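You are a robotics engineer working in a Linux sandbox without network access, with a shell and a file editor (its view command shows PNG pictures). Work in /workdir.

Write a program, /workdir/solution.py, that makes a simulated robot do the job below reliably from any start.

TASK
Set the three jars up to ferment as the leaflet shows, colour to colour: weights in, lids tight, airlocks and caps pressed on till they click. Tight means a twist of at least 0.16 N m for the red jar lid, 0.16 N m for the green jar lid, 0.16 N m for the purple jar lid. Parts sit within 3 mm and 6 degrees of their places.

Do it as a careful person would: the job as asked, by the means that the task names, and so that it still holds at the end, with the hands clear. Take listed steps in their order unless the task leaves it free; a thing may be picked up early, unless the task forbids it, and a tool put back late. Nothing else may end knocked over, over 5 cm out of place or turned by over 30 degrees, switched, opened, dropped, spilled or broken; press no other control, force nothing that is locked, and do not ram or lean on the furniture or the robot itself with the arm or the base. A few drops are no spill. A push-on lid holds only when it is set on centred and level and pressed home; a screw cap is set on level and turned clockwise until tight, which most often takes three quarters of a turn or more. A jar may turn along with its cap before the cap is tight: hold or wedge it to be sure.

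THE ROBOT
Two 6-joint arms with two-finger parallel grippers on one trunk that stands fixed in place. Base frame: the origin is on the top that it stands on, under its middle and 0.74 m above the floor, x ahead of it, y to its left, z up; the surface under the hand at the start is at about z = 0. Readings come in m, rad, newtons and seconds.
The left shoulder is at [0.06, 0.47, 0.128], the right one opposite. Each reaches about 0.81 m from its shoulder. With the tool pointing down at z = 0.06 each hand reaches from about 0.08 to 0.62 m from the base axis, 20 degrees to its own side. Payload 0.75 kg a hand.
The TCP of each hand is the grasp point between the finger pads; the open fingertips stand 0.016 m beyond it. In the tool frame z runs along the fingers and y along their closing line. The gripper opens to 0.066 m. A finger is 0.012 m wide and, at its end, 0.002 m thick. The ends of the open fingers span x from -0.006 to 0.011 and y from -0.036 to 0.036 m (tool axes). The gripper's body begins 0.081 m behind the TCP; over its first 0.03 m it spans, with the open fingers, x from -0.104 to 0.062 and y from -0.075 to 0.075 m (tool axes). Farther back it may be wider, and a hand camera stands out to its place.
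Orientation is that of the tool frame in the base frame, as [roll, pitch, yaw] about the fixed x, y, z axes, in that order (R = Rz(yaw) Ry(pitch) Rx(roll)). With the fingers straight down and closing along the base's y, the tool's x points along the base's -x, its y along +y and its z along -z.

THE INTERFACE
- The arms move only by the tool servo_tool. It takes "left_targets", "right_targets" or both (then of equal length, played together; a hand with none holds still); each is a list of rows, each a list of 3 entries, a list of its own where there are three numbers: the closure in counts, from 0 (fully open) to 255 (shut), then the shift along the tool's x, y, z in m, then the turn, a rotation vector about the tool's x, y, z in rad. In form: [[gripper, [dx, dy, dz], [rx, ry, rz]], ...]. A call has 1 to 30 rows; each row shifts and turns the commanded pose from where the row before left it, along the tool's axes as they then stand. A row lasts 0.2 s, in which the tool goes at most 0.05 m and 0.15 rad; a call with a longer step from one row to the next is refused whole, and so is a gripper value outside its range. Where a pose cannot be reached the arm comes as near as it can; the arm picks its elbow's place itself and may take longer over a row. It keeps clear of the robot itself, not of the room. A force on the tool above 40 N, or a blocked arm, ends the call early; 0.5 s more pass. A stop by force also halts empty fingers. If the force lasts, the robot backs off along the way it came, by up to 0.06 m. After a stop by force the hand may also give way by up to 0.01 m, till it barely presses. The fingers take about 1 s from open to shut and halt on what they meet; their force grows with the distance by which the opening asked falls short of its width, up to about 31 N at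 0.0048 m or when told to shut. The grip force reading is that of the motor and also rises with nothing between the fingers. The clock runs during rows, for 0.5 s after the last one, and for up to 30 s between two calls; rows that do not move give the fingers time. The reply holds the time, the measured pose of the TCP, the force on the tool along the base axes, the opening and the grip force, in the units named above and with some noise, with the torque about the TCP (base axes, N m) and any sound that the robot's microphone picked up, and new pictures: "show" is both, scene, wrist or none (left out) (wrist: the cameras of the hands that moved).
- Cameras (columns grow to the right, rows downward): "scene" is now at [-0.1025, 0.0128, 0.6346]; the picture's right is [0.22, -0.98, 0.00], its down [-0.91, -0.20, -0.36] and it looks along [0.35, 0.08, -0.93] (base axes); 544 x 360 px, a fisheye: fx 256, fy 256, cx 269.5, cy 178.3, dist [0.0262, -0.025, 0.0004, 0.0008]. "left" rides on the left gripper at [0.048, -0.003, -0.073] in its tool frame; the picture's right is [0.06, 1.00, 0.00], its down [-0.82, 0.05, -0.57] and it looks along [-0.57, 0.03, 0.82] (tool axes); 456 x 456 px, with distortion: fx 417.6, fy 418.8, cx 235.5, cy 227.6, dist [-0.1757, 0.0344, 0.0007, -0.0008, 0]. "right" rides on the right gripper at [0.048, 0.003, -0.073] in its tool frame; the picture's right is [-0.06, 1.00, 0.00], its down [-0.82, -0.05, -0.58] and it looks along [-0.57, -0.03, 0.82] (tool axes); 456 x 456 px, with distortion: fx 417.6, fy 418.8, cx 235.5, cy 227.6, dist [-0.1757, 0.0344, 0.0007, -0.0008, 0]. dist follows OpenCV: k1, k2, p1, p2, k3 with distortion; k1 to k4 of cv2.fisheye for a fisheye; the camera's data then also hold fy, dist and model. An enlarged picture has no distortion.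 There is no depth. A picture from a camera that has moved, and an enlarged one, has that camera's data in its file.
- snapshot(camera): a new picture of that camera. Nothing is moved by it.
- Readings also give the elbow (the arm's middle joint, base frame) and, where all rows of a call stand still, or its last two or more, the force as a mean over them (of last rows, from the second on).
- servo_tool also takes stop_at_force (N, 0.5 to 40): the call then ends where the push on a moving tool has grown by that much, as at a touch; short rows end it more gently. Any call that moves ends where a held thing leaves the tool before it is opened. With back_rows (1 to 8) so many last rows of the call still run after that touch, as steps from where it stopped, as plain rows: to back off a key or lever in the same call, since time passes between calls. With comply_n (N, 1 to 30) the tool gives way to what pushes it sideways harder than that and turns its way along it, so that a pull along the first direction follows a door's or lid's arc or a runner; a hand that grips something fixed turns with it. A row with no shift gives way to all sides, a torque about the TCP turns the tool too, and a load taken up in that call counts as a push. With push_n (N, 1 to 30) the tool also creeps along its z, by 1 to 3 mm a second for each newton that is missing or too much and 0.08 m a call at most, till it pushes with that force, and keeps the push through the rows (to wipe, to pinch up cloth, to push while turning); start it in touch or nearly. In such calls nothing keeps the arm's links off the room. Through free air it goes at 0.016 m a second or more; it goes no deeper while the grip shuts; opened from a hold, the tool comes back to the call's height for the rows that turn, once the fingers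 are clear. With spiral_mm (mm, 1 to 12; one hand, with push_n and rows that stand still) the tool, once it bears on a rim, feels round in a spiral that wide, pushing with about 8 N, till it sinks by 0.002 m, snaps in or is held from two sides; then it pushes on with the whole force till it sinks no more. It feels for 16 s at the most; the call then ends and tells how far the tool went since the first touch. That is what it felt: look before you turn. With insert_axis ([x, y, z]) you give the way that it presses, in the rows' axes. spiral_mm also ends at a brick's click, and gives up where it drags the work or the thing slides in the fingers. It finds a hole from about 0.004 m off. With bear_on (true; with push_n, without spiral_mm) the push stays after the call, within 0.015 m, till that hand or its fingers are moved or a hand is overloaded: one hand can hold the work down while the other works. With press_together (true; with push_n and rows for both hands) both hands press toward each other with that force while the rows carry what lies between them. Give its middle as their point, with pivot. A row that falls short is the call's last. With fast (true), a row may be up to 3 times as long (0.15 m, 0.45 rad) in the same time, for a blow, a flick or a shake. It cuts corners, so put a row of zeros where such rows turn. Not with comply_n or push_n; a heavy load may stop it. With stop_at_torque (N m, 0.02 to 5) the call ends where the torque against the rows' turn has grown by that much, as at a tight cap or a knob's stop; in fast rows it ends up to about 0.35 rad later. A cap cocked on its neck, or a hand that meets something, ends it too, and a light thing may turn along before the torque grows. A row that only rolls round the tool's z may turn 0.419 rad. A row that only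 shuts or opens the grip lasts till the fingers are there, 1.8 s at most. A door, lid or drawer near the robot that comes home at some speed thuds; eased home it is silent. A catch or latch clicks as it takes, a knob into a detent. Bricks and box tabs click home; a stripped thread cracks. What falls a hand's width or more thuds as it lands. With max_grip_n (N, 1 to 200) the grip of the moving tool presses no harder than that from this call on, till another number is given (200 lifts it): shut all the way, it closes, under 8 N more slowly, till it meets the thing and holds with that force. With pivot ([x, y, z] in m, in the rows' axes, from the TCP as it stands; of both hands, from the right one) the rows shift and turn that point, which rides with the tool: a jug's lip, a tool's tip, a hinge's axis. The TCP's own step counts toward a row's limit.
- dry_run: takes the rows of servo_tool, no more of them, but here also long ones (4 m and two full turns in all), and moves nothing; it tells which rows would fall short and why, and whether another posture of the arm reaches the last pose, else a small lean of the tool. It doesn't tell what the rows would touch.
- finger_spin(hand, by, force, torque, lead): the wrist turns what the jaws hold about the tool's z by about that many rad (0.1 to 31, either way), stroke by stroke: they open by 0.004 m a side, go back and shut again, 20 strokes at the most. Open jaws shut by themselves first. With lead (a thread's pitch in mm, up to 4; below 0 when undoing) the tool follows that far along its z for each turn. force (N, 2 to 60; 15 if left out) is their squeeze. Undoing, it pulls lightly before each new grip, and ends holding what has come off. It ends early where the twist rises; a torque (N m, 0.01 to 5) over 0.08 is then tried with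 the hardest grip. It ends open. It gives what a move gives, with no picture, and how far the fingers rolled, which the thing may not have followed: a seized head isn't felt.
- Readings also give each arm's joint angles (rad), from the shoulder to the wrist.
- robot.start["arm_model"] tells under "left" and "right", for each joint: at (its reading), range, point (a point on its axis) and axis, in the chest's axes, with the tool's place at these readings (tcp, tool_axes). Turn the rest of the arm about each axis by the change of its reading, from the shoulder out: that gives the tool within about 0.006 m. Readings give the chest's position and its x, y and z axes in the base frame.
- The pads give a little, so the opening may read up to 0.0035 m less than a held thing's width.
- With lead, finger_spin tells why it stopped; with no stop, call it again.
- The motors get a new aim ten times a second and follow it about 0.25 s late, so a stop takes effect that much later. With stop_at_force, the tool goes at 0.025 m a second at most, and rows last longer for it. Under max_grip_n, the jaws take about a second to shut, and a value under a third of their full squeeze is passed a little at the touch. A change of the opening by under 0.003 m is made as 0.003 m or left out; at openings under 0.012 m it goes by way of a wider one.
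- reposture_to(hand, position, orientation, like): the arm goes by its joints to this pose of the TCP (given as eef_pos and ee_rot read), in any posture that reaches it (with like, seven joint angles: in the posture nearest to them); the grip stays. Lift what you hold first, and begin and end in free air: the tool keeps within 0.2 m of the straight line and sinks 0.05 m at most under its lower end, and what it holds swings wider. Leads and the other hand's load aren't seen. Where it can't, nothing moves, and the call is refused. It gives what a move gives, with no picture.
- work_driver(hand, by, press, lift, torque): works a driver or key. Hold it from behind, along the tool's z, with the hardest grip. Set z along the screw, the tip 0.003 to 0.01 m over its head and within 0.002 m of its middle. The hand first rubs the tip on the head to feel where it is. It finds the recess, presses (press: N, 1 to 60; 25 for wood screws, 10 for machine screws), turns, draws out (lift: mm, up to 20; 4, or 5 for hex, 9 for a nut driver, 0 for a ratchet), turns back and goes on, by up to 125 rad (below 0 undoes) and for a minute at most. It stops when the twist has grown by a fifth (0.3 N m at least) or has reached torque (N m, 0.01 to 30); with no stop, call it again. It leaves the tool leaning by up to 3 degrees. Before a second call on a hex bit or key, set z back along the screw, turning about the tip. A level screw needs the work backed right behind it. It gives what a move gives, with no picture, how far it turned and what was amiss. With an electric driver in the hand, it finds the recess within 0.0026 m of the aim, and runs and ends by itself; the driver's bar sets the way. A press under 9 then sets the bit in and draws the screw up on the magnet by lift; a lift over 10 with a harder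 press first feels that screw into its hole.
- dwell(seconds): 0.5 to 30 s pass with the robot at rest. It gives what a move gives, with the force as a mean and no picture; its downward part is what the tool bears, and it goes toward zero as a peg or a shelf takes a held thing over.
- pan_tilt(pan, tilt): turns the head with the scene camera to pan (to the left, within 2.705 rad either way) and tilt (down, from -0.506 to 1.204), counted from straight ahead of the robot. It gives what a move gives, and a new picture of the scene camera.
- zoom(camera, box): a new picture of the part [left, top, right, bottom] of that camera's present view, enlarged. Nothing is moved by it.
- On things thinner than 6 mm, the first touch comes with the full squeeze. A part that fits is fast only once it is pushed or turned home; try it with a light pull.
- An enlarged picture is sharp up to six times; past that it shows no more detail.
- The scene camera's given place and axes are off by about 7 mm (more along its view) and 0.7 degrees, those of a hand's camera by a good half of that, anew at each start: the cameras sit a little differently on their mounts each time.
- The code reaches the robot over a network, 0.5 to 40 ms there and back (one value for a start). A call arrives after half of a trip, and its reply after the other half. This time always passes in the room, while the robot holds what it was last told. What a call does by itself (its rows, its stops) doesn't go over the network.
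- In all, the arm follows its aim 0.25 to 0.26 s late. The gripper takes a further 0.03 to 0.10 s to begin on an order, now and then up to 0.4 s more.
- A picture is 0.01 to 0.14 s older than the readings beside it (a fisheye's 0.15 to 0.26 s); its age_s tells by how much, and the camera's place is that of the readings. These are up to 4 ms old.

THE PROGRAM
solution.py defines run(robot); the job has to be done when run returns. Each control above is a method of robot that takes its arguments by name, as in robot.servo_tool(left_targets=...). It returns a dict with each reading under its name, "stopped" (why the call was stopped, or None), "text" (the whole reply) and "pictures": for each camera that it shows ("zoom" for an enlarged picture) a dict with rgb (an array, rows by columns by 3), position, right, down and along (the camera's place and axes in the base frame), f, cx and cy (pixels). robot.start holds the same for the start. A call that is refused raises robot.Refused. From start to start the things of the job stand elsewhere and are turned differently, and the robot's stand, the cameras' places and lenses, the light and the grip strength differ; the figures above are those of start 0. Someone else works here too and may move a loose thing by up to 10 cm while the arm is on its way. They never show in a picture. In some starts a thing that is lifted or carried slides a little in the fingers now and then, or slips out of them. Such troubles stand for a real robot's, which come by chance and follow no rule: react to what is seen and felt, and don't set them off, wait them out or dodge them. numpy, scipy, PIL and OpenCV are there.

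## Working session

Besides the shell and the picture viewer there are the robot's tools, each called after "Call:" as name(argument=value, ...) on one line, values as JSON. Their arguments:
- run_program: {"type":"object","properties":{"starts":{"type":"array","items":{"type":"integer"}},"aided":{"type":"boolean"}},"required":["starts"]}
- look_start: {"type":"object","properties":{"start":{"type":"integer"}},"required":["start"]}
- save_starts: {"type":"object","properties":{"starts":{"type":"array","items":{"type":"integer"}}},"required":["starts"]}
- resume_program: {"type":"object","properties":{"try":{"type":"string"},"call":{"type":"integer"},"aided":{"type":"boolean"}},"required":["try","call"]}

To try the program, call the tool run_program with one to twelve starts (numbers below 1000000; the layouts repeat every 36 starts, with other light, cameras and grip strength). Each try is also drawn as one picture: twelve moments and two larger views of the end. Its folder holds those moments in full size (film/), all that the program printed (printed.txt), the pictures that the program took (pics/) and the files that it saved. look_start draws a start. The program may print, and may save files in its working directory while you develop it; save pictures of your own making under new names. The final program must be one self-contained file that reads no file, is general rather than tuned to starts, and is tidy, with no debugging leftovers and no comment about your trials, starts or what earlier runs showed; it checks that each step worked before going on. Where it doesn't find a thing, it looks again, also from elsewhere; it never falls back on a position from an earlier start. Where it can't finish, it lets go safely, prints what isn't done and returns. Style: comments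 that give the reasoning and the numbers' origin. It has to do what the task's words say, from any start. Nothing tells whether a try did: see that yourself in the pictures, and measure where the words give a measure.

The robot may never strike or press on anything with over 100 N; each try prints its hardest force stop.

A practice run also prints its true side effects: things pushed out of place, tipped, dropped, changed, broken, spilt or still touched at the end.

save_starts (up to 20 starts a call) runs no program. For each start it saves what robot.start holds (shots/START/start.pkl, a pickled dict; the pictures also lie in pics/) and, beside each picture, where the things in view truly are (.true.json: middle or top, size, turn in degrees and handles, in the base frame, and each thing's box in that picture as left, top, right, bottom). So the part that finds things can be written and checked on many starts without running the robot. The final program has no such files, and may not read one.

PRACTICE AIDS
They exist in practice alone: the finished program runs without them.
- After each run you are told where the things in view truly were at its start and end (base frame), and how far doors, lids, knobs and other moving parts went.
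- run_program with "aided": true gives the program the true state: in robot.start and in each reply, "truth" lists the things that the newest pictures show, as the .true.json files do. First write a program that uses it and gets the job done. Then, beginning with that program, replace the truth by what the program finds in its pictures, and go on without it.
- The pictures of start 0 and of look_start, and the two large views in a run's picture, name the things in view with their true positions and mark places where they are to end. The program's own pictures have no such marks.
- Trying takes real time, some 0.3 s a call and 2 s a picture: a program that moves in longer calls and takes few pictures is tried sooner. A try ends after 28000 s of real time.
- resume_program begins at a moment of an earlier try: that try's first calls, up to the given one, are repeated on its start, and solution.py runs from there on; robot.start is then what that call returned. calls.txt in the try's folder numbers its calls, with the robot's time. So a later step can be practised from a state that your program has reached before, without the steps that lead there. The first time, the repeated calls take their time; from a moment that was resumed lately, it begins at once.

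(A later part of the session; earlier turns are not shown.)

```bash
cd /workdir && cat src/a_geometry.py src/b_view.py src/c_shapes.py
```

```text
import contextlib
import copy
import itertools
from collections import namedtuple

import cv2
import numpy as np
from scipy.spatial.transform import Rotation

MM = 0.001
DEG = np.pi / 180
AXES = EX, EY, EZ = np.eye(3)


class Trouble(Exception):
    """A step did not go as planned; the caller looks again and retries."""


class Stopped(Trouble):
    """A move ended early, on a force or because the part left the fingers."""


class Lost(Trouble):
    """A part is not where it was thought to be."""


# ---------------------------------------------------------------- geometry
# A pose is a 4 x 4 matrix. Lengths are in m and angles in rad. Turns, points and
# the kinematics also take whole stacks of angles or poses.

def unit(v):
    return v / (np.linalg.norm(v, axis=-1, keepdims=True) + 1e-12)


def frame(position=(0, 0, 0), axes=np.eye(3)):
    pose = np.eye(4)
    pose[:3, :3], pose[:3, 3] = axes, position
    return pose


def shift(x=0.0, y=0.0, z=0.0):
    return frame((x, y, z))


def rotation(vector):
    return cv2.Rodrigues(np.array(vector, float))[0]


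def rotvec(axes):
    return Rotation.from_matrix(axes[:3, :3]).as_rotvec()


def plane_turn(axis, toward, angle):
    pose = np.zeros(np.shape(angle) + (4, 4)) + np.eye(4)
    pose[..., axis, axis] = pose[..., toward, toward] = np.cos(angle)
    pose[..., toward, axis], pose[..., axis, toward] = np.sin(angle), -np.sin(angle)
    return pose


def turn_y(angle):
    return plane_turn(2, 0, angle)


def turn_z(angle):
    return plane_turn(0, 1, angle)


def inverse(pose):
    return frame(-pose[:3, 3] @ pose[:3, :3], pose[:3, :3].T)


def apply(pose, points):
    origin = pose[:3, 3] if pose.ndim == 2 else pose[..., None, :3, 3]
    return np.asarray(points) @ pose[..., :3, :3].swapaxes(-1, -2) + origin


def nudged(pose, step):
    """The pose shifted by step[:3] and turned about its own origin by step[3:]."""
    return frame(pose[:3, 3] + step[:3], rotation(step[3:]) @ pose[:3, :3])


def difference(goal, pose):
    """The step with which nudged() takes pose to goal."""
    return np.r_[goal[:3, 3] - pose[:3, 3], rotvec(goal[:3, :3] @ pose[:3, :3].T)]


def angle_between(a, b):
    return np.arccos(np.clip(unit(a) @ unit(b), -1, 1))


def grid(*axes):
    return np.stack(np.meshgrid(*axes, indexing='ij'), -1).reshape(-1, len(axes))


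def solve(residuals, x, mean, spread, scale, rounds=4):
    """Gauss-Newton with Cauchy weights (scale: the size of a fair residual) and
    a Gaussian prior. Returns the estimate and its covariance."""
    x = np.array(x, float)
    for _ in range(rounds):
        r = residuals(x)
        J = np.stack([(residuals(x + d) - r) * 1e3 for d in np.diag(spread) * 1e-3], 1)
        weighted = J.T / (scale ** 2 + r ** 2)
        cover = np.linalg.inv(weighted @ J + np.eye(len(x)))
        x -= spread * (cover @ (weighted @ r + (x - mean) / spread))
    return x, cover * np.outer(spread, spread)


# -------------------------------------------------------------- kinematics
# Waist, shoulder, elbow, forearm roll, wrist pitch and wrist roll. The link
# lengths and the joints' ranges (less a margin) are those of the arm model.

SHOULDER = {'left': np.array([0.06, 0.47, 0.128]), 'right': np.array([0.06, -0.47, 0.128])}
UPPER_ARM, ELBOW_OFFSET, FOREARM, HAND = 0.30585, 0.19595, 0.3, 0.1997
JOINT_LOW = np.array([-2.9, -1.5, 0.42, -2.88, 0.25, -2.88])
JOINT_HIGH = np.array([2.9, 1.15, 2.95, 2.88, 2.13, 2.88])


def chain(side, q):
    """The tool's pose, and for each joint a point on its axis and the axis."""
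    q = np.moveaxis(q, -1, 0)
    waist = turn_z(q[0])
    elbow = SHOULDER[side] + (waist @ turn_y(q[1] + ELBOW_OFFSET))[..., :3, 2] * UPPER_ARM
    fore = waist @ turn_y(q[1] + q[2])
    wrist = elbow + fore[..., :3, 2] * FOREARM
    rolled = fore @ turn_z(q[3])
    tool = rolled @ turn_y(q[4]) @ turn_z(q[5])
    tool[..., :3, 3] = wrist + tool[..., :3, 2] * HAND
    shoulder = np.broadcast_to(SHOULDER[side], elbow.shape)
    axes = [link[..., :3, k] for link, k in ((waist, 2), (waist, 1), (waist, 1), (fore, 2), (rolled, 1), (tool, 2))]
    return tool, np.stack([shoulder, shoulder, elbow, wrist, wrist, wrist], -2), np.stack(axes, -2)


def forward(side, q):
    return chain(side, q)[0]


def jacobian(side, q):
    tool, points, axes = chain(side, q)
    return np.vstack([np.cross(axes, tool[:3, 3] - points).T, axes.T])


def backward(side, tool):
    """Joint angles for a tool pose (elbow up, wrist bent down); nan if it is out of reach."""
    x, y, z = np.moveaxis(tool[..., :3, 3] - tool[..., :3, 2] * HAND - SHOULDER[side], -1, 0)
    waist, out = np.arctan2(y, x), np.hypot(x, y)
    far = np.hypot(out, z)
    far = np.where((far > 0.05) & (far < UPPER_ARM + FOREARM), far, np.nan)
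    upper = np.arctan2(out, z) - np.arccos((UPPER_ARM ** 2 + far ** 2 - FOREARM ** 2) / (2 * UPPER_ARM * far))
    fore = np.arctan2(out - UPPER_ARM * np.sin(upper), z - UPPER_ARM * np.cos(upper))
    W = (turn_z(waist) @ turn_y(fore)).swapaxes(-1, -2) @ tool
    return np.stack([waist, upper - ELBOW_OFFSET, fore - upper + ELBOW_OFFSET, np.arctan2(W[..., 1, 2], W[..., 0, 2]),
                     np.arccos(np.clip(W[..., 2, 2], -1, 1)), np.arctan2(W[..., 2, 1], -W[..., 2, 0])], -1)


def weight_torque(side, q, load=0.0):
    """Torque of the links' weight (rough masses) and of a load at each joint."""
    tool, points, axes = chain(side, q)
    shoulder, elbow, wrist = np.moveaxis(points[..., 1:4, :], -2, 0)
    torque = np.zeros(np.shape(q))
    for mass, centre, joints in ((0.8, 0.3 * shoulder + 0.7 * elbow, 2), (0.7, (elbow + wrist) / 2, 3),
                                 (0.9, wrist + 0.085 * tool[..., :3, 2], 6), (load, tool[..., :3, 3], 6)):
        lever = centre[..., None, :] - points
        torque[..., :joints] += 9.81 * mass * (axes[..., 1] * lever[..., 0] - axes[..., 0] * lever[..., 1])[..., :joints]
    return torque


def read_pose(reply, side):
    return frame(reply[side + '_eef_pos'], Rotation.from_euler('xyz', reply[side + '_ee_rot']).as_matrix())


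def read_joints(reply, side):
    """The joint readings, sharpened by the pose reading, which has more digits."""
    q = np.array(reply[side + '_joint angles'])[[0, 1, 3, 4, 5, 6]]
    if side == 'left':
        q = q * [-1, 1, 1, -1, 1, -1]
    weights = np.array([10, 10, 10, 1, 1, 1])
    J = jacobian(side, q) * weights[:, None]
    error = difference(read_pose(reply, side), forward(side, q)) * weights
    return q + np.linalg.solve(J.T @ J + 0.5 * np.eye(6), J.T @ error)


# ---------------------------------------------------------------- pictures

class View:
    """A picture, balanced so that the white table reads (1, 1, 1), with its camera."""

    def __init__(self, picture, balance=True):
        u, _, vt = np.linalg.svd(np.array([picture['right'], picture['down'], picture['along']], float).T)
        self.pose = frame(picture['position'], u @ vt)
        self.focal = np.array([picture['f'], picture.get('fy', picture['f'])], float)
        self.centre = np.array([picture['cx'], picture['cy']], float)
        self.model, self.dist = picture.get('model'), picture.get('dist')
        rgb = np.asarray(picture['rgb'], np.float32)
        self.rgb = balanced(rgb) if balance else rgb
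        self.size = np.array(rgb.shape[1::-1])
        self.hidden = np.zeros(rgb.shape[:2], np.float32)
        self.channels = {}

    @property
    def eye(self):
        return self.pose[:3, 3]

    def lens(self, ray):
        """OpenCV's two lens models, from camera axes to pixels."""
        depth = np.maximum(ray[..., 2], 1e-4)
        x, y, k = ray[..., 0] / depth, ray[..., 1] / depth, self.dist
        if self.model == 'fisheye':
            r = np.hypot(x, y) + 1e-12
            t = np.arctan(r)
            s = t * (1 + k[0] * t ** 2 + k[1] * t ** 4 + k[2] * t ** 6 + k[3] * t ** 8) / r
            x, y = x * s, y * s
        elif self.model:
            m = np.minimum(x * x + y * y, 1.5)
            s = 1 + m * (k[0] + m * (k[1] + m * k[4]))
            x, y = (x * s + 2 * k[2] * x * y + k[3] * (m + 2 * x * x),
                    y * s + k[2] * (m + 2 * y * y) + 2 * k[3] * x * y)
        return np.stack([x, y], -1) * self.focal + self.centre

    def project(self, points):
        return self.lens((np.asarray(points) - self.eye) @ self.pose[:3, :3])

    def shows(self, pixels):
        inside = ((pixels > 3) & (pixels < self.size - 4)).all(-1)
        return inside & (sample(self.hidden, pixels) < 0.01)

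    def channel(self, name):
        if name not in self.channels:
            self.channels[name] = colourness(self.rgb, name).astype(np.float32)
        return self.channels[name]


def balanced(raw):
    """Takes the colour cast from the brighter, nearly grey pixels. Where the table
    is overexposed, the fingers serve instead, which are a little redder than it,
    and a clipped channel is taken to be as bright as the brightest."""
    pixels = raw[::4, ::4].reshape(-1, 3) + 1
    top = pixels.max(1)
    grey = np.ptp(pixels, axis=1) < 0.25 * top
    table = grey & (top >= np.percentile(top, 45))
    if not table.any():
        return raw / np.float32(200)
    usable, tint = table & (top < 250), np.float32(1)
    if usable.mean() < 0.08 and (grey & (top < 120)).mean() > 0.05:
        usable, tint = grey & (top < 120), np.float32([1.035, 1, 0.985])
    cast = np.median(pixels[usable] / pixels[usable, 1:2], 0) / tint if usable.any() else np.float32(1)
    rgb = raw / cast
    rgb = np.where(raw >= 252, rgb.max(2, keepdims=True), rgb)
    return rgb / (np.median(rgb[::4, ::4].reshape(-1, 3)[table]) + 1)


def colourness(rgb, name):
    """How much each pixel has of a colour, whatever the brightness: 0 for grey."""
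    r, g, b = rgb[..., 0], rgb[..., 1], rgb[..., 2]
    top = np.maximum(np.maximum(r, g), b)
    if name == 'dark':
        return -np.log(top + 0.25)
    if name == 'rack':
        return np.clip(np.max([colourness(rgb, n) for n in ('wood', 'red', 'green', 'purple')], 0), 0, 0.3)
    if name == 'glass':
        return (g - r - 3 * np.maximum(g - b - 0.05, 0) - np.maximum(b - g - 0.01, 0)) / (top + 0.08)
    if name == 'pickles':
        return (g - b - 2 * np.maximum(r - g, 0)) / (top + 0.08)
    if name == 'beets':
        return ((r + b) / 2 - g - np.maximum(np.abs(r - b) - 0.12 * top, 0)) / (top + 0.08)
    if name == 'wood':
        return 2 * np.minimum(r - g, g - b) / (top + 0.08)
    if name == 'red':
        return (np.minimum(r - g, r - b) - np.maximum(g - b, 0)) / (top + 0.08)
    if name == 'green':
        return np.minimum(g - r, g - b) / (top + 0.08)
    return np.minimum(b - g, 2 * (r - g)) / (top + 0.08)


def sample(image, pixels):
    """Bilinear samples; remap takes at most 32767 rows, hence the padded block."""
    flat = pixels.reshape(-1, 2)
    block = np.zeros((len(flat) // 256 + 1, 256, 2), np.float32)
    block.reshape(-1, 2)[:len(flat)] = flat
    values = cv2.remap(image, block, None, cv2.INTER_LINEAR, borderMode=cv2.BORDER_REPLICATE)
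    return values.reshape((-1,) + image.shape[2:])[:len(flat)].reshape(pixels.shape[:-1] + image.shape[2:])


def table_map(tiles):
    """Joins enlarged pictures of one camera into the picture that the camera
    would take if it looked straight down: a map of the table, 0.8 mm a pixel."""
    eye, step = np.array(tiles[0]['position']), 0.8 * MM
    x, y = np.arange(0.84, -0.06, -step), np.arange(0.76, -0.76, -step)
    total, weight = np.zeros((len(x), len(y), 3), np.float32), np.full((len(x), len(y)), 1e-6, np.float32)
    for tile in (View(t, balance=False) for t in tiles):
        K = np.array([[tile.focal[0], 0, tile.centre[0]], [0, tile.focal[1], tile.centre[1]], [0, 0, 1]])
        H = K @ tile.pose[:3, :3].T @ np.array([[0, -step, x[0] - eye[0]], [-step, 0, y[0] - eye[1]], [0, 0, -eye[2]]])
        rim = np.minimum(*[np.minimum(k, n - 1 - k) for k, n in zip(np.indices(tile.size[::-1]), tile.size[::-1])])
        part, share = [cv2.warpPerspective(a, H, (len(y), len(x)), flags=cv2.INTER_LINEAR | cv2.WARP_INVERSE_MAP)
                       for a in (tile.rgb, rim.astype(np.float32) ** 2)]
        total += part * share[..., None]
        weight += share
    view = View(dict(rgb=total / weight[..., None], position=eye, right=-EY, down=-EX, along=-EZ, f=eye[2] / step,
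                     cx=(y[0] - eye[1]) / step, cy=(x[0] - eye[0]) / step))
    view.hidden = (weight < 4).astype(np.float32)
    return view


# ------------------------------------------------------------------ shapes
# Each shape tells which edges a camera sees of it: rows of point, tangent,
# outward normal and whether the edge is part of the outline.

CIRCLE = np.array([turn_z(angle * DEG)[:3, 0] for angle in range(0, 360, 9)])


def edge_rows(points, tangents, normals, outline):
    rows = np.empty((len(points), 10))
    rows[:, :3], rows[:, 3:6], rows[:, 6:9], rows[:, 9] = points, tangents, normals, outline
    return rows


def faint(edges):
    """Edges that show, but not as the outline of a colour."""
    return edges * (np.arange(10) < 9)


def ring(radius, height):
    return edge_rows((CIRCLE * radius + np.outer(height, EZ)) * MM, np.cross(EZ, CIRCLE), CIRCLE, False)


class Box:
    def __init__(self, low, high, rounding=0):
        self.low, self.high, self.rounding = np.array(low) * MM, np.array(high) * MM, rounding * MM

    def distance(self, points):
        d = np.maximum(self.low - points, points - self.high)
        return np.linalg.norm(np.maximum(d, 0), axis=-1) + np.minimum(d.max(-1), 0)

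    def skin(self, step=12 * MM):
        points = grid(*[np.linspace(a, b, int((b - a) / step) + 2) for a, b in zip(self.low, self.high)])
        return points[self.distance(points) > -1e-6]

    def edges(self, eye):
        rows, faces = [], (eye < self.low, eye > self.high)
        ends = self.low + self.rounding, self.high - self.rounding
        for a, i, j in itertools.product(range(3), (0, 1), (0, 1)):
            b, c = (a + 1) % 3, (a + 2) % 3
            rim = faces[i][b] != faces[j][c]
            if rim or (faces[i][b] and not self.rounding):
                points = np.tile(ends[i] * AXES[b] + ends[j] * AXES[c], (int(4 + 150 * (self.high - self.low)[a]), 1))
                points[:, a] = np.linspace(self.low[a] + 6 * MM, self.high[a] - 6 * MM, len(points))
                normal = unit((2 * i - 1) * AXES[b] + (2 * j - 1) * AXES[c])
                # A rounded edge shows where the line of sight grazes it.
                graze = unit(np.cross(AXES[a], eye - points[0]))
                rows.append(edge_rows(points + self.rounding * np.sign(graze @ normal) * graze, AXES[a], normal, rim))
        return np.vstack(rows)


class Lathe:
    """A round shape about z, from its (radius, height) profile in mm, bottom to top."""

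    def __init__(self, *profile):
        self.profile = np.array([(0, profile[0][1]), *profile, (0, profile[-1][1])]) * MM
        self.steps = np.diff(self.profile, axis=0)
        self.normals = unit(self.steps[:, ::-1] * [1, -1])

    def radius(self, z):
        return np.interp(z, self.profile[1:-1, 1], self.profile[1:-1, 0], left=0, right=0)

    def distance(self, points):
        flat = np.stack([np.hypot(points[..., 0], points[..., 1]), points[..., 2]], -1)
        offset = flat[..., None, :] - self.profile[:-1]
        share = np.clip((offset * self.steps).sum(-1) / (self.steps ** 2).sum(-1), 0, 1)
        d = np.linalg.norm(offset - share[..., None] * self.steps, axis=-1).min(-1)
        return np.where(flat[..., 0] < self.radius(flat[..., 1]), -d, d)

    def skin(self):
        return np.vstack([CIRCLE[::5] * r + EZ * z for r, z in self.profile[1:-1]])

    def edges(self, eye):
        rows, profile, normals, out = [], self.profile, self.normals, CIRCLE
        faces = normals[:, :1] * (out @ eye - profile[:-1, :1]) + normals[:, 1:] * (eye[2] - profile[:-1, 1:]) > 0
        for i in range(1, len(profile) - 1):
            (r, z), normal = profile[i], unit(normals[i - 1] + normals[i])
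            convex = normals[i - 1] @ self.steps[i] < 0
            seen = faces[i - 1] | faces[i] if convex else faces[i - 1] & faces[i]
            seen &= np.arange(40) % (1 if r > 10 * MM else 2) == 0
            rows.append(edge_rows(out * r + EZ * z, np.cross(EZ, out), out * normal[0] + EZ * normal[1],
                                  faces[i - 1] != faces[i])[seen])
        for start, step, normal in zip(profile, self.steps, normals):
            if abs(normal[0]) < 0.1:
                continue
            # Where the line of sight grazes this band of the surface.
            cosine = (start[0] - normal[1] * (eye[2] - start[1]) / normal[0]) / (np.hypot(*eye[:2]) + 1e-9)
            count = int(np.linalg.norm(step) / (2.5 * MM))
            if abs(cosine) < 1 and count:
                band = start + step * (np.arange(count)[:, None] + 0.5) / count
                for a in np.arctan2(eye[1], eye[0]) + np.arccos(cosine) * np.array([1, -1]):
                    plane = np.array([[np.cos(a), np.sin(a), 0], EZ])
                    rows.append(edge_rows(band @ plane, unit(step) @ plane, normal @ plane, True))
        rows = np.vstack(rows)
        # An edge with more of the shape behind it is no part of the outline.
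        rows[:, 9] *= ~self.hides(rows[:, :3] + 1.2 * MM * rows[:, 6:9], 2 * rows[:, :3] - eye)
        return rows[~self.hides(rows[:, :3] + 0.4 * MM * rows[:, 6:9], eye)]

    def hides(self, points, eye):
        sight = points[:, None] + unit(eye - points)[:, None] * np.arange(1, 70, 1.5)[:, None] * MM
        return (np.hypot(sight[..., 0], sight[..., 1]) < self.radius(sight[..., 2])).any(1)


def placed(edges, pose):
    return np.c_[apply(pose, edges[:, :3]), edges[:, 3:6] @ pose[:3, :3].T, edges[:, 6:9] @ pose[:3, :3].T, edges[:, 9]]


def across(view, edges):
    """The edges' pixels and the outward direction across them in the picture."""
    pixels = view.project(edges[:, :3])
    normals = unit(view.project(edges[:, :3] + 1e-4 * edges[:, 3:6]) - pixels)[:, ::-1] * [1, -1]
    outward = view.project(edges[:, :3] + 1e-4 * edges[:, 6:9]) - pixels
    return pixels, normals * np.where((outward * normals).sum(1) < 0, -1, 1)[:, None]


def match_edges(view, edges, reach, channel=None):
    """Seeks each edge within reach pixels across it: as a drop of the named
    channel on the way out, or else as any step of colour. Returns the pixels
    found, the directions of the search and the steps' heights (0: none)."""
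    pixels, normals = across(view, edges)
    offsets = np.arange(-reach - 1.5, reach + 1.51, 0.5)
    lines = pixels[:, None] + normals[:, None] * offsets[:, None]
    strips = lines[:, :, None] + (normals[:, ::-1] * [1, -1])[:, None, None] * np.array([[-1], [0], [1]])
    profile = sample(view.channel(channel) if channel else view.rgb, strips).mean(2)
    steps = profile[:, :-4] - profile[:, 4:]
    if not channel:
        steps = np.linalg.norm(steps, axis=-1)
    peak = steps[:, 1:-1].argmax(1) + 1
    before, height, after = (steps[np.arange(len(peak)), peak + k] for k in (-1, 0, 1))
    clear = (height >= before) & (height >= after)
    offset = offsets[peak + 2] + clear * 0.25 * (before - after) / np.minimum(before - 2 * height + after, -1e-9)
    found = pixels + normals * offset[:, None]
    return found, normals, height * (clear & view.shows(found) & view.shows(pixels))
```

```bash
cd /workdir && cat src/d_arm.py src/e_world.py
```

```text
# ---------------------------------------------------------------- the arms

FULL_OPENING = 0.066
# Spread of the errors of an arm's readings: offsets of the joints, their sag
# per N m, the place of the arm's foot and of the tool, and then the place and
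# turn of the camera on its mount.
ARM_SPREAD = np.r_[np.array([1.2, 0.8, 0.8, 3.5, 2, 1.6]) * DEG, np.array([0.06, 0.18, 0.25, 0.35]) * DEG,
                   np.array([16, 10, 4, 1.2, 1.2, 1.4]) * MM]
MOUNT_SPREAD = np.r_[np.array([3, 3, 4.5]) * MM, np.full(3, 0.35 * DEG)]
# A joint stops short of its command by its friction (rad), which grows with its
# load, and it sags under that load (both in rad per N m).
FRICTION = np.array([3.3, 10, 3.5, 2.5, 5, 3.2]) * 1e-3
LOAD_FRICTION = np.array([0, 1.6, 1.5, 4, 2, 0]) * 1e-3
SAG = np.array([0, 3.2, 1.7, 11, 6, 0]) * 1e-3
# How far a joint gives way to a push on the tool, in rad per N m.
GIVE = np.array([23, 3.8, 4.4, 13, 27, 60]) * 1e-3
# Plans keep to the joints' ranges; the moves themselves may use this much of the margin.
SLACK = 0.07


def counts(opening):
    return int(np.clip(round(255 * (1 - opening / FULL_OPENING)), 0, 255))


class Arm:
    """One arm. Joint angles are those of the readings; poses are true ones."""

    def __init__(self, robot, side):
        self.robot, self.side = robot, side
        self.error, self.mount = np.zeros(len(ARM_SPREAD)), np.zeros(6)
        self.learnt_lag = np.zeros((2, 6))
        self.grip, self.load = 0, 0.0
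        self.held, self.hold, self.in_hand, self.sounds = None, None, None, ''
        self.note(robot.start)
        self.lose_command()

    def note(self, reply):
        self.reply, self.q, self.opening = reply, read_joints(reply, self.side), reply[self.side + '_width']
        self.torque = reply[self.side + '_wrist_torque'][2]
        self.sounds += ''.join(line for line in reply['text'].splitlines() if line.startswith('heard'))
        return reply

    def call(self, control, **arguments):
        try:
            return self.note(getattr(self.robot, control)(**arguments))
        except self.robot.Refused as refusal:
            raise Trouble(f'{control} was refused: {refusal}') from refusal

    def offsets(self, q, error):
        return error[:6] + np.r_[0, error[6:10], 0] * weight_torque(self.side, q, self.load)

    def pose(self, q=None, error=None):
        q, error = self.q if q is None else q, self.error if error is None else error
        return shift(*error[10:13]) @ forward(self.side, q + self.offsets(q, error)) @ shift(*error[13:])

    def reach(self, poses, slack=0.0):
        """Joint angles for each pose; nan where they would leave their ranges by more than slack."""
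        q = backward(self.side, shift(*-self.error[10:13]) @ poses @ shift(*-self.error[13:]))
        q = q - self.offsets(q, self.error)
        return np.where(((q >= JOINT_LOW - slack) & (q <= JOINT_HIGH + slack)).all(-1, keepdims=True), q, np.nan)

    def joints_for(self, pose, slack=SLACK):
        q = self.reach(pose, slack)
        if np.isnan(q).any():
            raise Trouble(f'the {self.side} arm cannot reach that far')
        return q

    def lag(self, q, way):
        """Command less reading at which joints that move this way (-1, 0, 1) stop."""
        learnt = self.learnt_lag[0] * (1 - way) / 2 + self.learnt_lag[1] * (1 + way) / 2
        torque = weight_torque(self.side, q, self.load)
        return (FRICTION + LOAD_FRICTION * np.abs(torque)) * way - SAG * torque + learnt

    def send(self, commands, **options):
        """Plays joint commands as rows of servo_tool."""
        rows, at = [], forward(self.side, self.command)
        for q in commands:
            goal = forward(self.side, q)
            step = difference(goal, at)
            parts = int(max(np.linalg.norm(step[:3]) / 0.048, np.linalg.norm(step[3:]) / 0.145)) + 1
            for pose in [nudged(at, step * k / parts) for k in range(1, parts + 1)]:
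                row, at = inverse(at) @ pose, pose
                rows.append([self.grip, row[:3, 3].tolist(), rotvec(row).tolist()])
        self.command = commands[-1]
        for batch in np.array_split(np.arange(len(rows)), (len(rows) + 29) // 30):
            self.call('servo_tool', **{self.side + '_targets': [rows[i] for i in batch]}, **options)
            if self.reply['stopped'] or 'push_n' in options:
                self.lose_command()
            if self.reply['stopped']:
                raise Stopped(f'the {self.side} arm was stopped: {self.reply["stopped"]}')

    def lose_command(self):
        """A stop, or a call that feels its own way, leaves the command near where the arm stands."""
        self.command, self.anchored = self.q + self.lag(self.q, np.zeros(6)), False

    def follow(self, path, pace=0.025, spin=0.12, learn=True, bias=None, **options):
        """Goes through a list of joint angles, at most pace m and spin rad a row and
        easing in and out, with each joint's command ahead of it by that joint's lag.
        With bias, the lag is taken to be that way throughout."""
        self.anchor()
        path = np.array([self.q, *path])
        poses = forward(self.side, path)
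        steps = np.array([difference(b, a) for a, b in zip(poses, poses[1:])])
        cost = np.max([np.linalg.norm(steps[:, :3], axis=1) / pace, np.linalg.norm(steps[:, 3:], axis=1) / spin,
                       np.abs(np.diff(path, axis=0)).max(1) / 0.16], 0)
        along = np.r_[0, np.cumsum(cost + 1e-6)]
        ease = min(0.3, along[-1] / 3)
        marks = np.r_[0, np.linspace(ease, along[-1] - ease, int(along[-1] - 2 * ease) + 2), along[-1]]
        if np.abs(path[-1] - path[0]).max() < 0.015 and along[-1] < 1:
            marks = along[[0, -1]]
        points = np.array([np.interp(marks, along, joint) for joint in path.T]).T
        way, rest, commands = np.zeros(6), points[0], []
        for q in points[1:]:
            moves = np.abs(q - rest) > 0.0007
            way, rest = np.where(moves, np.sign(q - rest), way), np.where(moves, q, rest)
            commands.append(q + self.lag(q, way if bias is None else bias))
        self.send(commands, **options)
        if learn and bias is None:
            self.learn_lag(path[-1], way)

    def learn_lag(self, goal, way):
        """A joint that ended off its goal shows by how much its lag was misjudged. One
        that is far off was held back, and the robot may have dropped the rest of the command."""
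        if np.abs(goal - self.q).max() > 0.045:
            self.lose_command()
        elif self.anchored:
            miss = np.clip(goal - self.q, -0.012, 0.012) * np.abs(way)
            self.learnt_lag = np.clip(self.learnt_lag + 0.7 * miss * np.array([way < 0, way > 0]), -0.02, 0.02)

    def line(self, goal, start=None):
        """Joint angles along the straight line to a pose, or None if it leaves the reach."""
        start = self.pose() if start is None else start
        step = difference(goal, start)
        parts = int(max(np.linalg.norm(step[:3]) / 0.012, np.linalg.norm(step[3:]) / 0.1)) + 1
        path = self.reach(np.array([nudged(start, step * k / parts) for k in range(1, parts + 1)]), SLACK)
        return None if np.isnan(path).any() or np.abs(np.diff(path, axis=0)).max(initial=0) > 1 else path

    def glide(self, goal, pace=0.01, **options):
        path = self.line(goal)
        if path is None:
            raise Trouble(f'the {self.side} arm cannot reach that far')
        self.follow(path, pace, **options)

    def settle(self, goal, across=0.6 * MM, height=1.2 * MM):
        """Repeats a small move until the readings say that the tool is there. A joint
        that has to turn back may jump, so a wider miss is taken each time."""
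        for wider in (1, 1, 1.3, 1.7, 2.2, 3):
            miss = difference(goal, self.pose()) / wider
            if np.hypot(*miss[:2]) < across and abs(miss[2]) < height and np.linalg.norm(miss[3:]) < 0.6 * DEG:
                break
            self.glide(goal)

    def downward(self, q, lever):
        """The joints' torques for a push of 1 N straight down, at a point that far
        from the tool's, and the way in which each of them is then urged."""
        torque = jacobian(self.side, q).T @ np.r_[-EZ, np.cross(EZ, lever)]
        return torque, np.clip(torque / 0.05, -1, 1)

    def bear_down(self, tool, point, force):
        """Stays at a pose and pushes straight down at a point. Each joint is told to go
        on by what it gives under that push, so the soft arm neither leans nor drifts."""
        q = self.joints_for(tool)
        torque, way = self.downward(q, point - tool[:3, 3])
        command = q + self.lag(q, way) + GIVE * torque * force
        self.send([(self.command + command) / 2, command, command])

    def ease(self):
        self.send(list(np.linspace(self.command, self.q + self.lag(self.q, np.zeros(6)), 4)[1:]))

    def anchor(self):
        """Rows are relative, so a command that is not known exactly is set anew by a small
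        absolute move. Where the robot refuses that, the guess serves until the next move."""
        if not self.anchored:
            q = self.q + self.lag(self.q, np.zeros(6))
            pose = forward(self.side, q)
            with contextlib.suppress(Trouble):
                self.call('reposture_to', hand=self.side, position=pose[:3, 3].tolist(),
                          orientation=Rotation.from_matrix(pose[:3, :3]).as_euler('xyz').tolist())
                self.command, self.anchored = q, True

    def set_grip(self, opening, **options):
        self.grip = counts(opening)
        self.send([self.command], **options)

    def view(self):
        """The hand camera's picture, with its true pose and the fingers masked out.
        It comes after a row at rest, since a picture is older than its readings."""
        self.send([self.command], show='wrist')
        reply = self.reply
        view = View(reply['pictures'][self.side])
        view.q, view.opening = read_joints(reply, self.side), reply[self.side + '_width']
        view.given_mount = inverse(read_pose(reply, self.side)) @ view.pose
        self.locate(view)
        return view

    def locate(self, view):
        view.pose = view.mount = nudged(view.given_mount, self.mount)
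        view.hidden = finger_mask(view)
        view.pose = self.pose(view.q) @ view.mount


# The outline of a finger as the hand's camera sees it (tool axes, mm, y counted
# from the pad): the tip's edge, the outer edge and the inner edge.
FINGER_OUTLINE = np.array([[(8, 0, 16), (-1.8, 0, 16)], [(8.26, 1, 16), (15.15, 17.7, -20)],
                           [(-1.8, 0, 16), (-20.2, 5.06, -35)]]) * MM


def finger_edges(opening):
    rows = []
    for (a, b), (low, high, count), normal in zip(FINGER_OUTLINE, ((0.2, 0.8, 6), (0.06, 1, 14), (0.05, 1, 16)),
                                                  ((0, -1, 0), (0.5, 0.5, 1), (0, -1, 0))):
        points = a + (b - a) * np.linspace(low, high, count)[:, None] + EY * opening / 2
        rows.append(edge_rows(points, unit(b - a), normal, True))
    rows = np.vstack(rows)
    return np.vstack([rows, rows * ([1, -1, 1] * 3 + [1])])


def finger_mask(view):
    """The pixels that the fingers cover; the view's pose is in the tool's frame."""
    mask = np.zeros(view.size[::-1], np.uint8)
    outer, inner = (a + (b - a) * np.linspace(0, 1.25, 12)[:, None] for a, b in FINGER_OUTLINE[1:])
    for sign in (1, -1):
        pixels = view.project((np.vstack([outer[::-1], inner]) + EY * view.opening / 2) * [1, sign, 1])
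        far = view.centre[0] + 900 * sign
        pixels = np.vstack([pixels, (pixels[-1, 0], 900), (far, 900), (far, pixels[0, 1])])
        cv2.fillPoly(mask, [np.round(pixels).astype(np.int32)], 1)
    return cv2.dilate(mask, np.ones((7, 7))).astype(np.float32)


# --------------------------------------------------------------- the things
# Sizes in mm. A part's frame is the one in which it ends: z up, origin under its middle.

COLOURS = ('red', 'green', 'purple')
RACK_BODY = Box((-43.7, -150, 0), (43.7, 150, 38))
POCKET_Y = {'red': 0.105, 'green': 0.0, 'purple': -0.105}
LEAFLET_LEAN = 28 * DEG


class Kind:
    """solids: what must not be bumped into. look: the piece that shows in its
    colour. spot: a point that is sure to show in that colour."""

    def __init__(self, name, solids, look=None, spot=(0, 0, 0)):
        self.name, self.solids, self.look, self.spot = name, solids, look or solids[0], np.array(spot) * MM
        self.skin = np.vstack([solid.skin() for solid in solids])
        self.middle = (self.skin.min(0) + self.skin.max(0)) / 2
        self.extent = np.linalg.norm(self.skin - self.middle, axis=1).max()

    def edges(self, eye):
        rows = self.look.edges(eye)
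        if self is AIRLOCK:
            # The cone hides the bell, and has no colour itself when seen through the body.
            body = AIRLOCK_BODY.edges(eye)
            behind = np.vstack([AIRLOCK_BELL.edges(eye), faint(body[body[:, 9] > 0]), AIRLOCK_RINGS,
                                FILL_LINE[FILL_LINE[:, 6:9] @ eye > 0]])
            rows = np.vstack([rows[~AIRLOCK_BODY.hides(rows[:, :3], eye)],
                              behind[~self.look.hides(behind[:, :3] + 0.5 * MM * EZ, eye)]])
        if self is JAR:
            rows = np.vstack([rows, faint(JAR_BODY.edges(eye)), JAR_RIM])
        return rows


RACK = Kind('rack', [RACK_BODY, Box((-13, -176, 0), (13, 176, 7))], spot=(-37, 0, 38))
BLOCK = Kind('block', [Box((-29, -97, 0), (29, 97, 22))], spot=(0, 35, 22))
LEAFLET = Kind('leaflet', [Box((-3, -212, 0), (90, 212, 300))])
# Of a jar, the vegetables show in colour; the glass has only faint edges.
JAR_BODY = Box((-28, -28, 0), (28, 28, 85.5), 6.4)
JAR_RIM = ring(22.4, 109.7)
JAR = Kind('jar', [JAR_BODY, Lathe((24, 85), (24, 110))], Box((-25.2, -25.2, 5), (25.2, 25.2, 83), 5.2), (0, 0, 35))
WEIGHT = Kind('weight', [Lathe((17, 0), (19, 2), (19, 8), (17, 10), (7, 10), (7, 22), (5.6, 24))], spot=(0, 0, 14))
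LID = Kind('lid', [Lathe((27.6, 0), (27.4, 15), (10, 15), (10, 20))], spot=(-20, 0, 15))
# An airlock shows its stem, collar, neck and cone, and a bell inside its clear body.
AIRLOCK_STEM = Lathe((2, 0), (4, 2.5), (4, 9), (8.6, 9), (8.6, 14), (6.1, 14), (6.1, 26.3), (13.8, 33.4))
AIRLOCK_BODY = Lathe((13.8, 33.6), (15.8, 35.5), (15.8, 58), (15.8, 79.4), (14.5, 80.7))
AIRLOCK_BELL = Lathe((9.1, 39.2), (9.1, 65.4), (6.7, 67.9))
AIRLOCK_RINGS, FILL_LINE = np.vstack([ring(13.8, 33.4)[::2], ring(14.5, 80.7)[::2]]), ring(15.9, 53.25 + np.arange(40) % 2)
AIRLOCK = Kind('airlock', [AIRLOCK_STEM, AIRLOCK_BODY], spot=(0, 0, 17))
CAP = Kind('cap', [Lathe((18.9, 0), (18.9, 10.5), (15.9, 14))], spot=(0, 0, 14))
# In the leaflet's order.
KINDS = (JAR, WEIGHT, LID, AIRLOCK, CAP)
# The robot's own standing parts: the head's leaning pole and the arms' feet, the latter
# with the margin inside which the robot holds its hands back, but for the fingertips.
POLE = Kind('pole', [Lathe((45, 0), (45, 30), (35, 30), (35, 700))])
FOOT = Kind('foot', [Lathe((108, 0), (122, 55), (122, 85), (84, 92), (84, 172))])


class Thing:
    def __init__(self, kind, colour=None, pose=None):
        self.kind, self.colour, self.pose = kind, colour, pose
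        # fast: felt or heard to be home. done: also seen there.
        self.fast, self.done, self.score = False, False, 1.0
        # Where it was last seen on the table, and where a bit of its colour showed.
        self.home, self.glimpse = None, None
        # The holds that have been tried, how often it was moved aside and, for a lid, how far it is screwed on.
        self.tried, self.detours, self.turned = [], 0, 0.0
        self.channel = {JAR: {'green': 'pickles', 'purple': 'beets'}.get(colour, colour), WEIGHT: 'glass'}.get(kind, colour)

    def __str__(self):
        return f'weight for the {self.colour} jar' if self.kind is WEIGHT else f'{self.colour} {self.kind.name}'

    @property
    def middle(self):
        return apply(self.pose, self.kind.middle)


def finger_points():
    """Points on a finger in the tool's axes, y counted from the pad. It widens from its tip."""
    z = np.r_[np.arange(16, -25, -5), -34, -45, -56, -68]
    back, front = np.interp(-z, [-16, 35, 70], [-4, -21, -26]), np.interp(-z, [-16, 20, 70], [10, 17, 22])
    inner, outer = np.interp(-z, [0, 35], [0, 4]), np.interp(-z, [-16, 20, 80], [2.5, 18.5, 42])
    return np.vstack([np.c_[x, y, z] for x in (back, (back + front) / 2, front) for y in (inner, outer)]) * MM


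FINGER = finger_points()
# The gripper's body: the fingers' rail, the camera, the bracket opposite to it, the motor.
HAND_BODY = np.vstack([box.skin(0.02) for box in (
    Box((-28, -75, -112), (28, 75, -81)), Box((28, -20, -105), (63, 20, -62)),
    Box((-104, -23, -135), (-28, 23, -81)), Box((-35, -40, -175), (35, 40, -112)))])


def fingers(tools, opening):
    """Points on both fingers for each of the tool's poses."""
    finger = FINGER + np.reshape(opening, (-1, 1, 1)) / 2 * EY
    return apply(tools, np.concatenate([finger, finger * [1, -1, 1]], 1))


class World:
    def __init__(self):
        self.rack, self.block, self.leaflet = Thing(RACK, 'rack'), Thing(BLOCK, 'wood'), Thing(LEAFLET)
        self.table = np.array([(-0.03, -0.66), (0.7, 0.66)])
        self.parts = [Thing(kind, colour) for kind in KINDS for colour in COLOURS]
        self.feet = {side: Thing(FOOT, pose=shift(*shoulder[:2])) for side, shoulder in SHOULDER.items()}
        self.fixed = [self.rack, self.block, self.leaflet, Thing(POLE, pose=turn_y(-9 * DEG)), *self.feet.values()]

    def part(self, kind, colour):
        return next(p for p in self.parts if p.kind is kind and p.colour == colour)

    def distance(self, points, skip=(), limit=0.09):
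        """From each point to the nearest thing (the table aside), up to the limit."""
        result = np.full(points.shape[:-1], limit)
        for thing in self.fixed + self.parts:
            if thing.pose is not None and thing not in skip:
                offset = points - thing.middle
                near = np.einsum('...i,...i', offset, offset) < (thing.kind.extent + limit) ** 2
                local = apply(inverse(thing.pose), points[near])
                result[near] = np.min([result[near], *(solid.distance(local) for solid in thing.kind.solids)], 0)
        return result

    def clearance(self, arm, joints, opening, carried=None, skip=(), table=0.0):
        """The least room (up to 0.045 m) round the arm, its hand and the points that it
        carries, for each set of joint angles. Fingers and load count the table as
        lying that much lower, since they have to work right on it."""
        joints = np.array(joints)
        tools, pivots = arm.pose(joints), chain(arm.side, joints)[1] + arm.error[10:13]
        forearm = np.linspace(pivots[:, 2], pivots[:, 3] + 0.02 * tools[:, :3, 2], 10, axis=1)
        clouds = [(fingers(tools, opening), 0, table), (apply(tools, HAND_BODY), 3 * MM, 0), (forearm, 0.042, 0)]
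        if carried is not None:
            clouds.append((apply(tools, carried), 0, table))
        return np.min([np.minimum(self.distance(points, skip, 0.045 + radius), points[..., 2] + lower).min(1) - radius
                       for points, radius, lower in clouds], 0)
```

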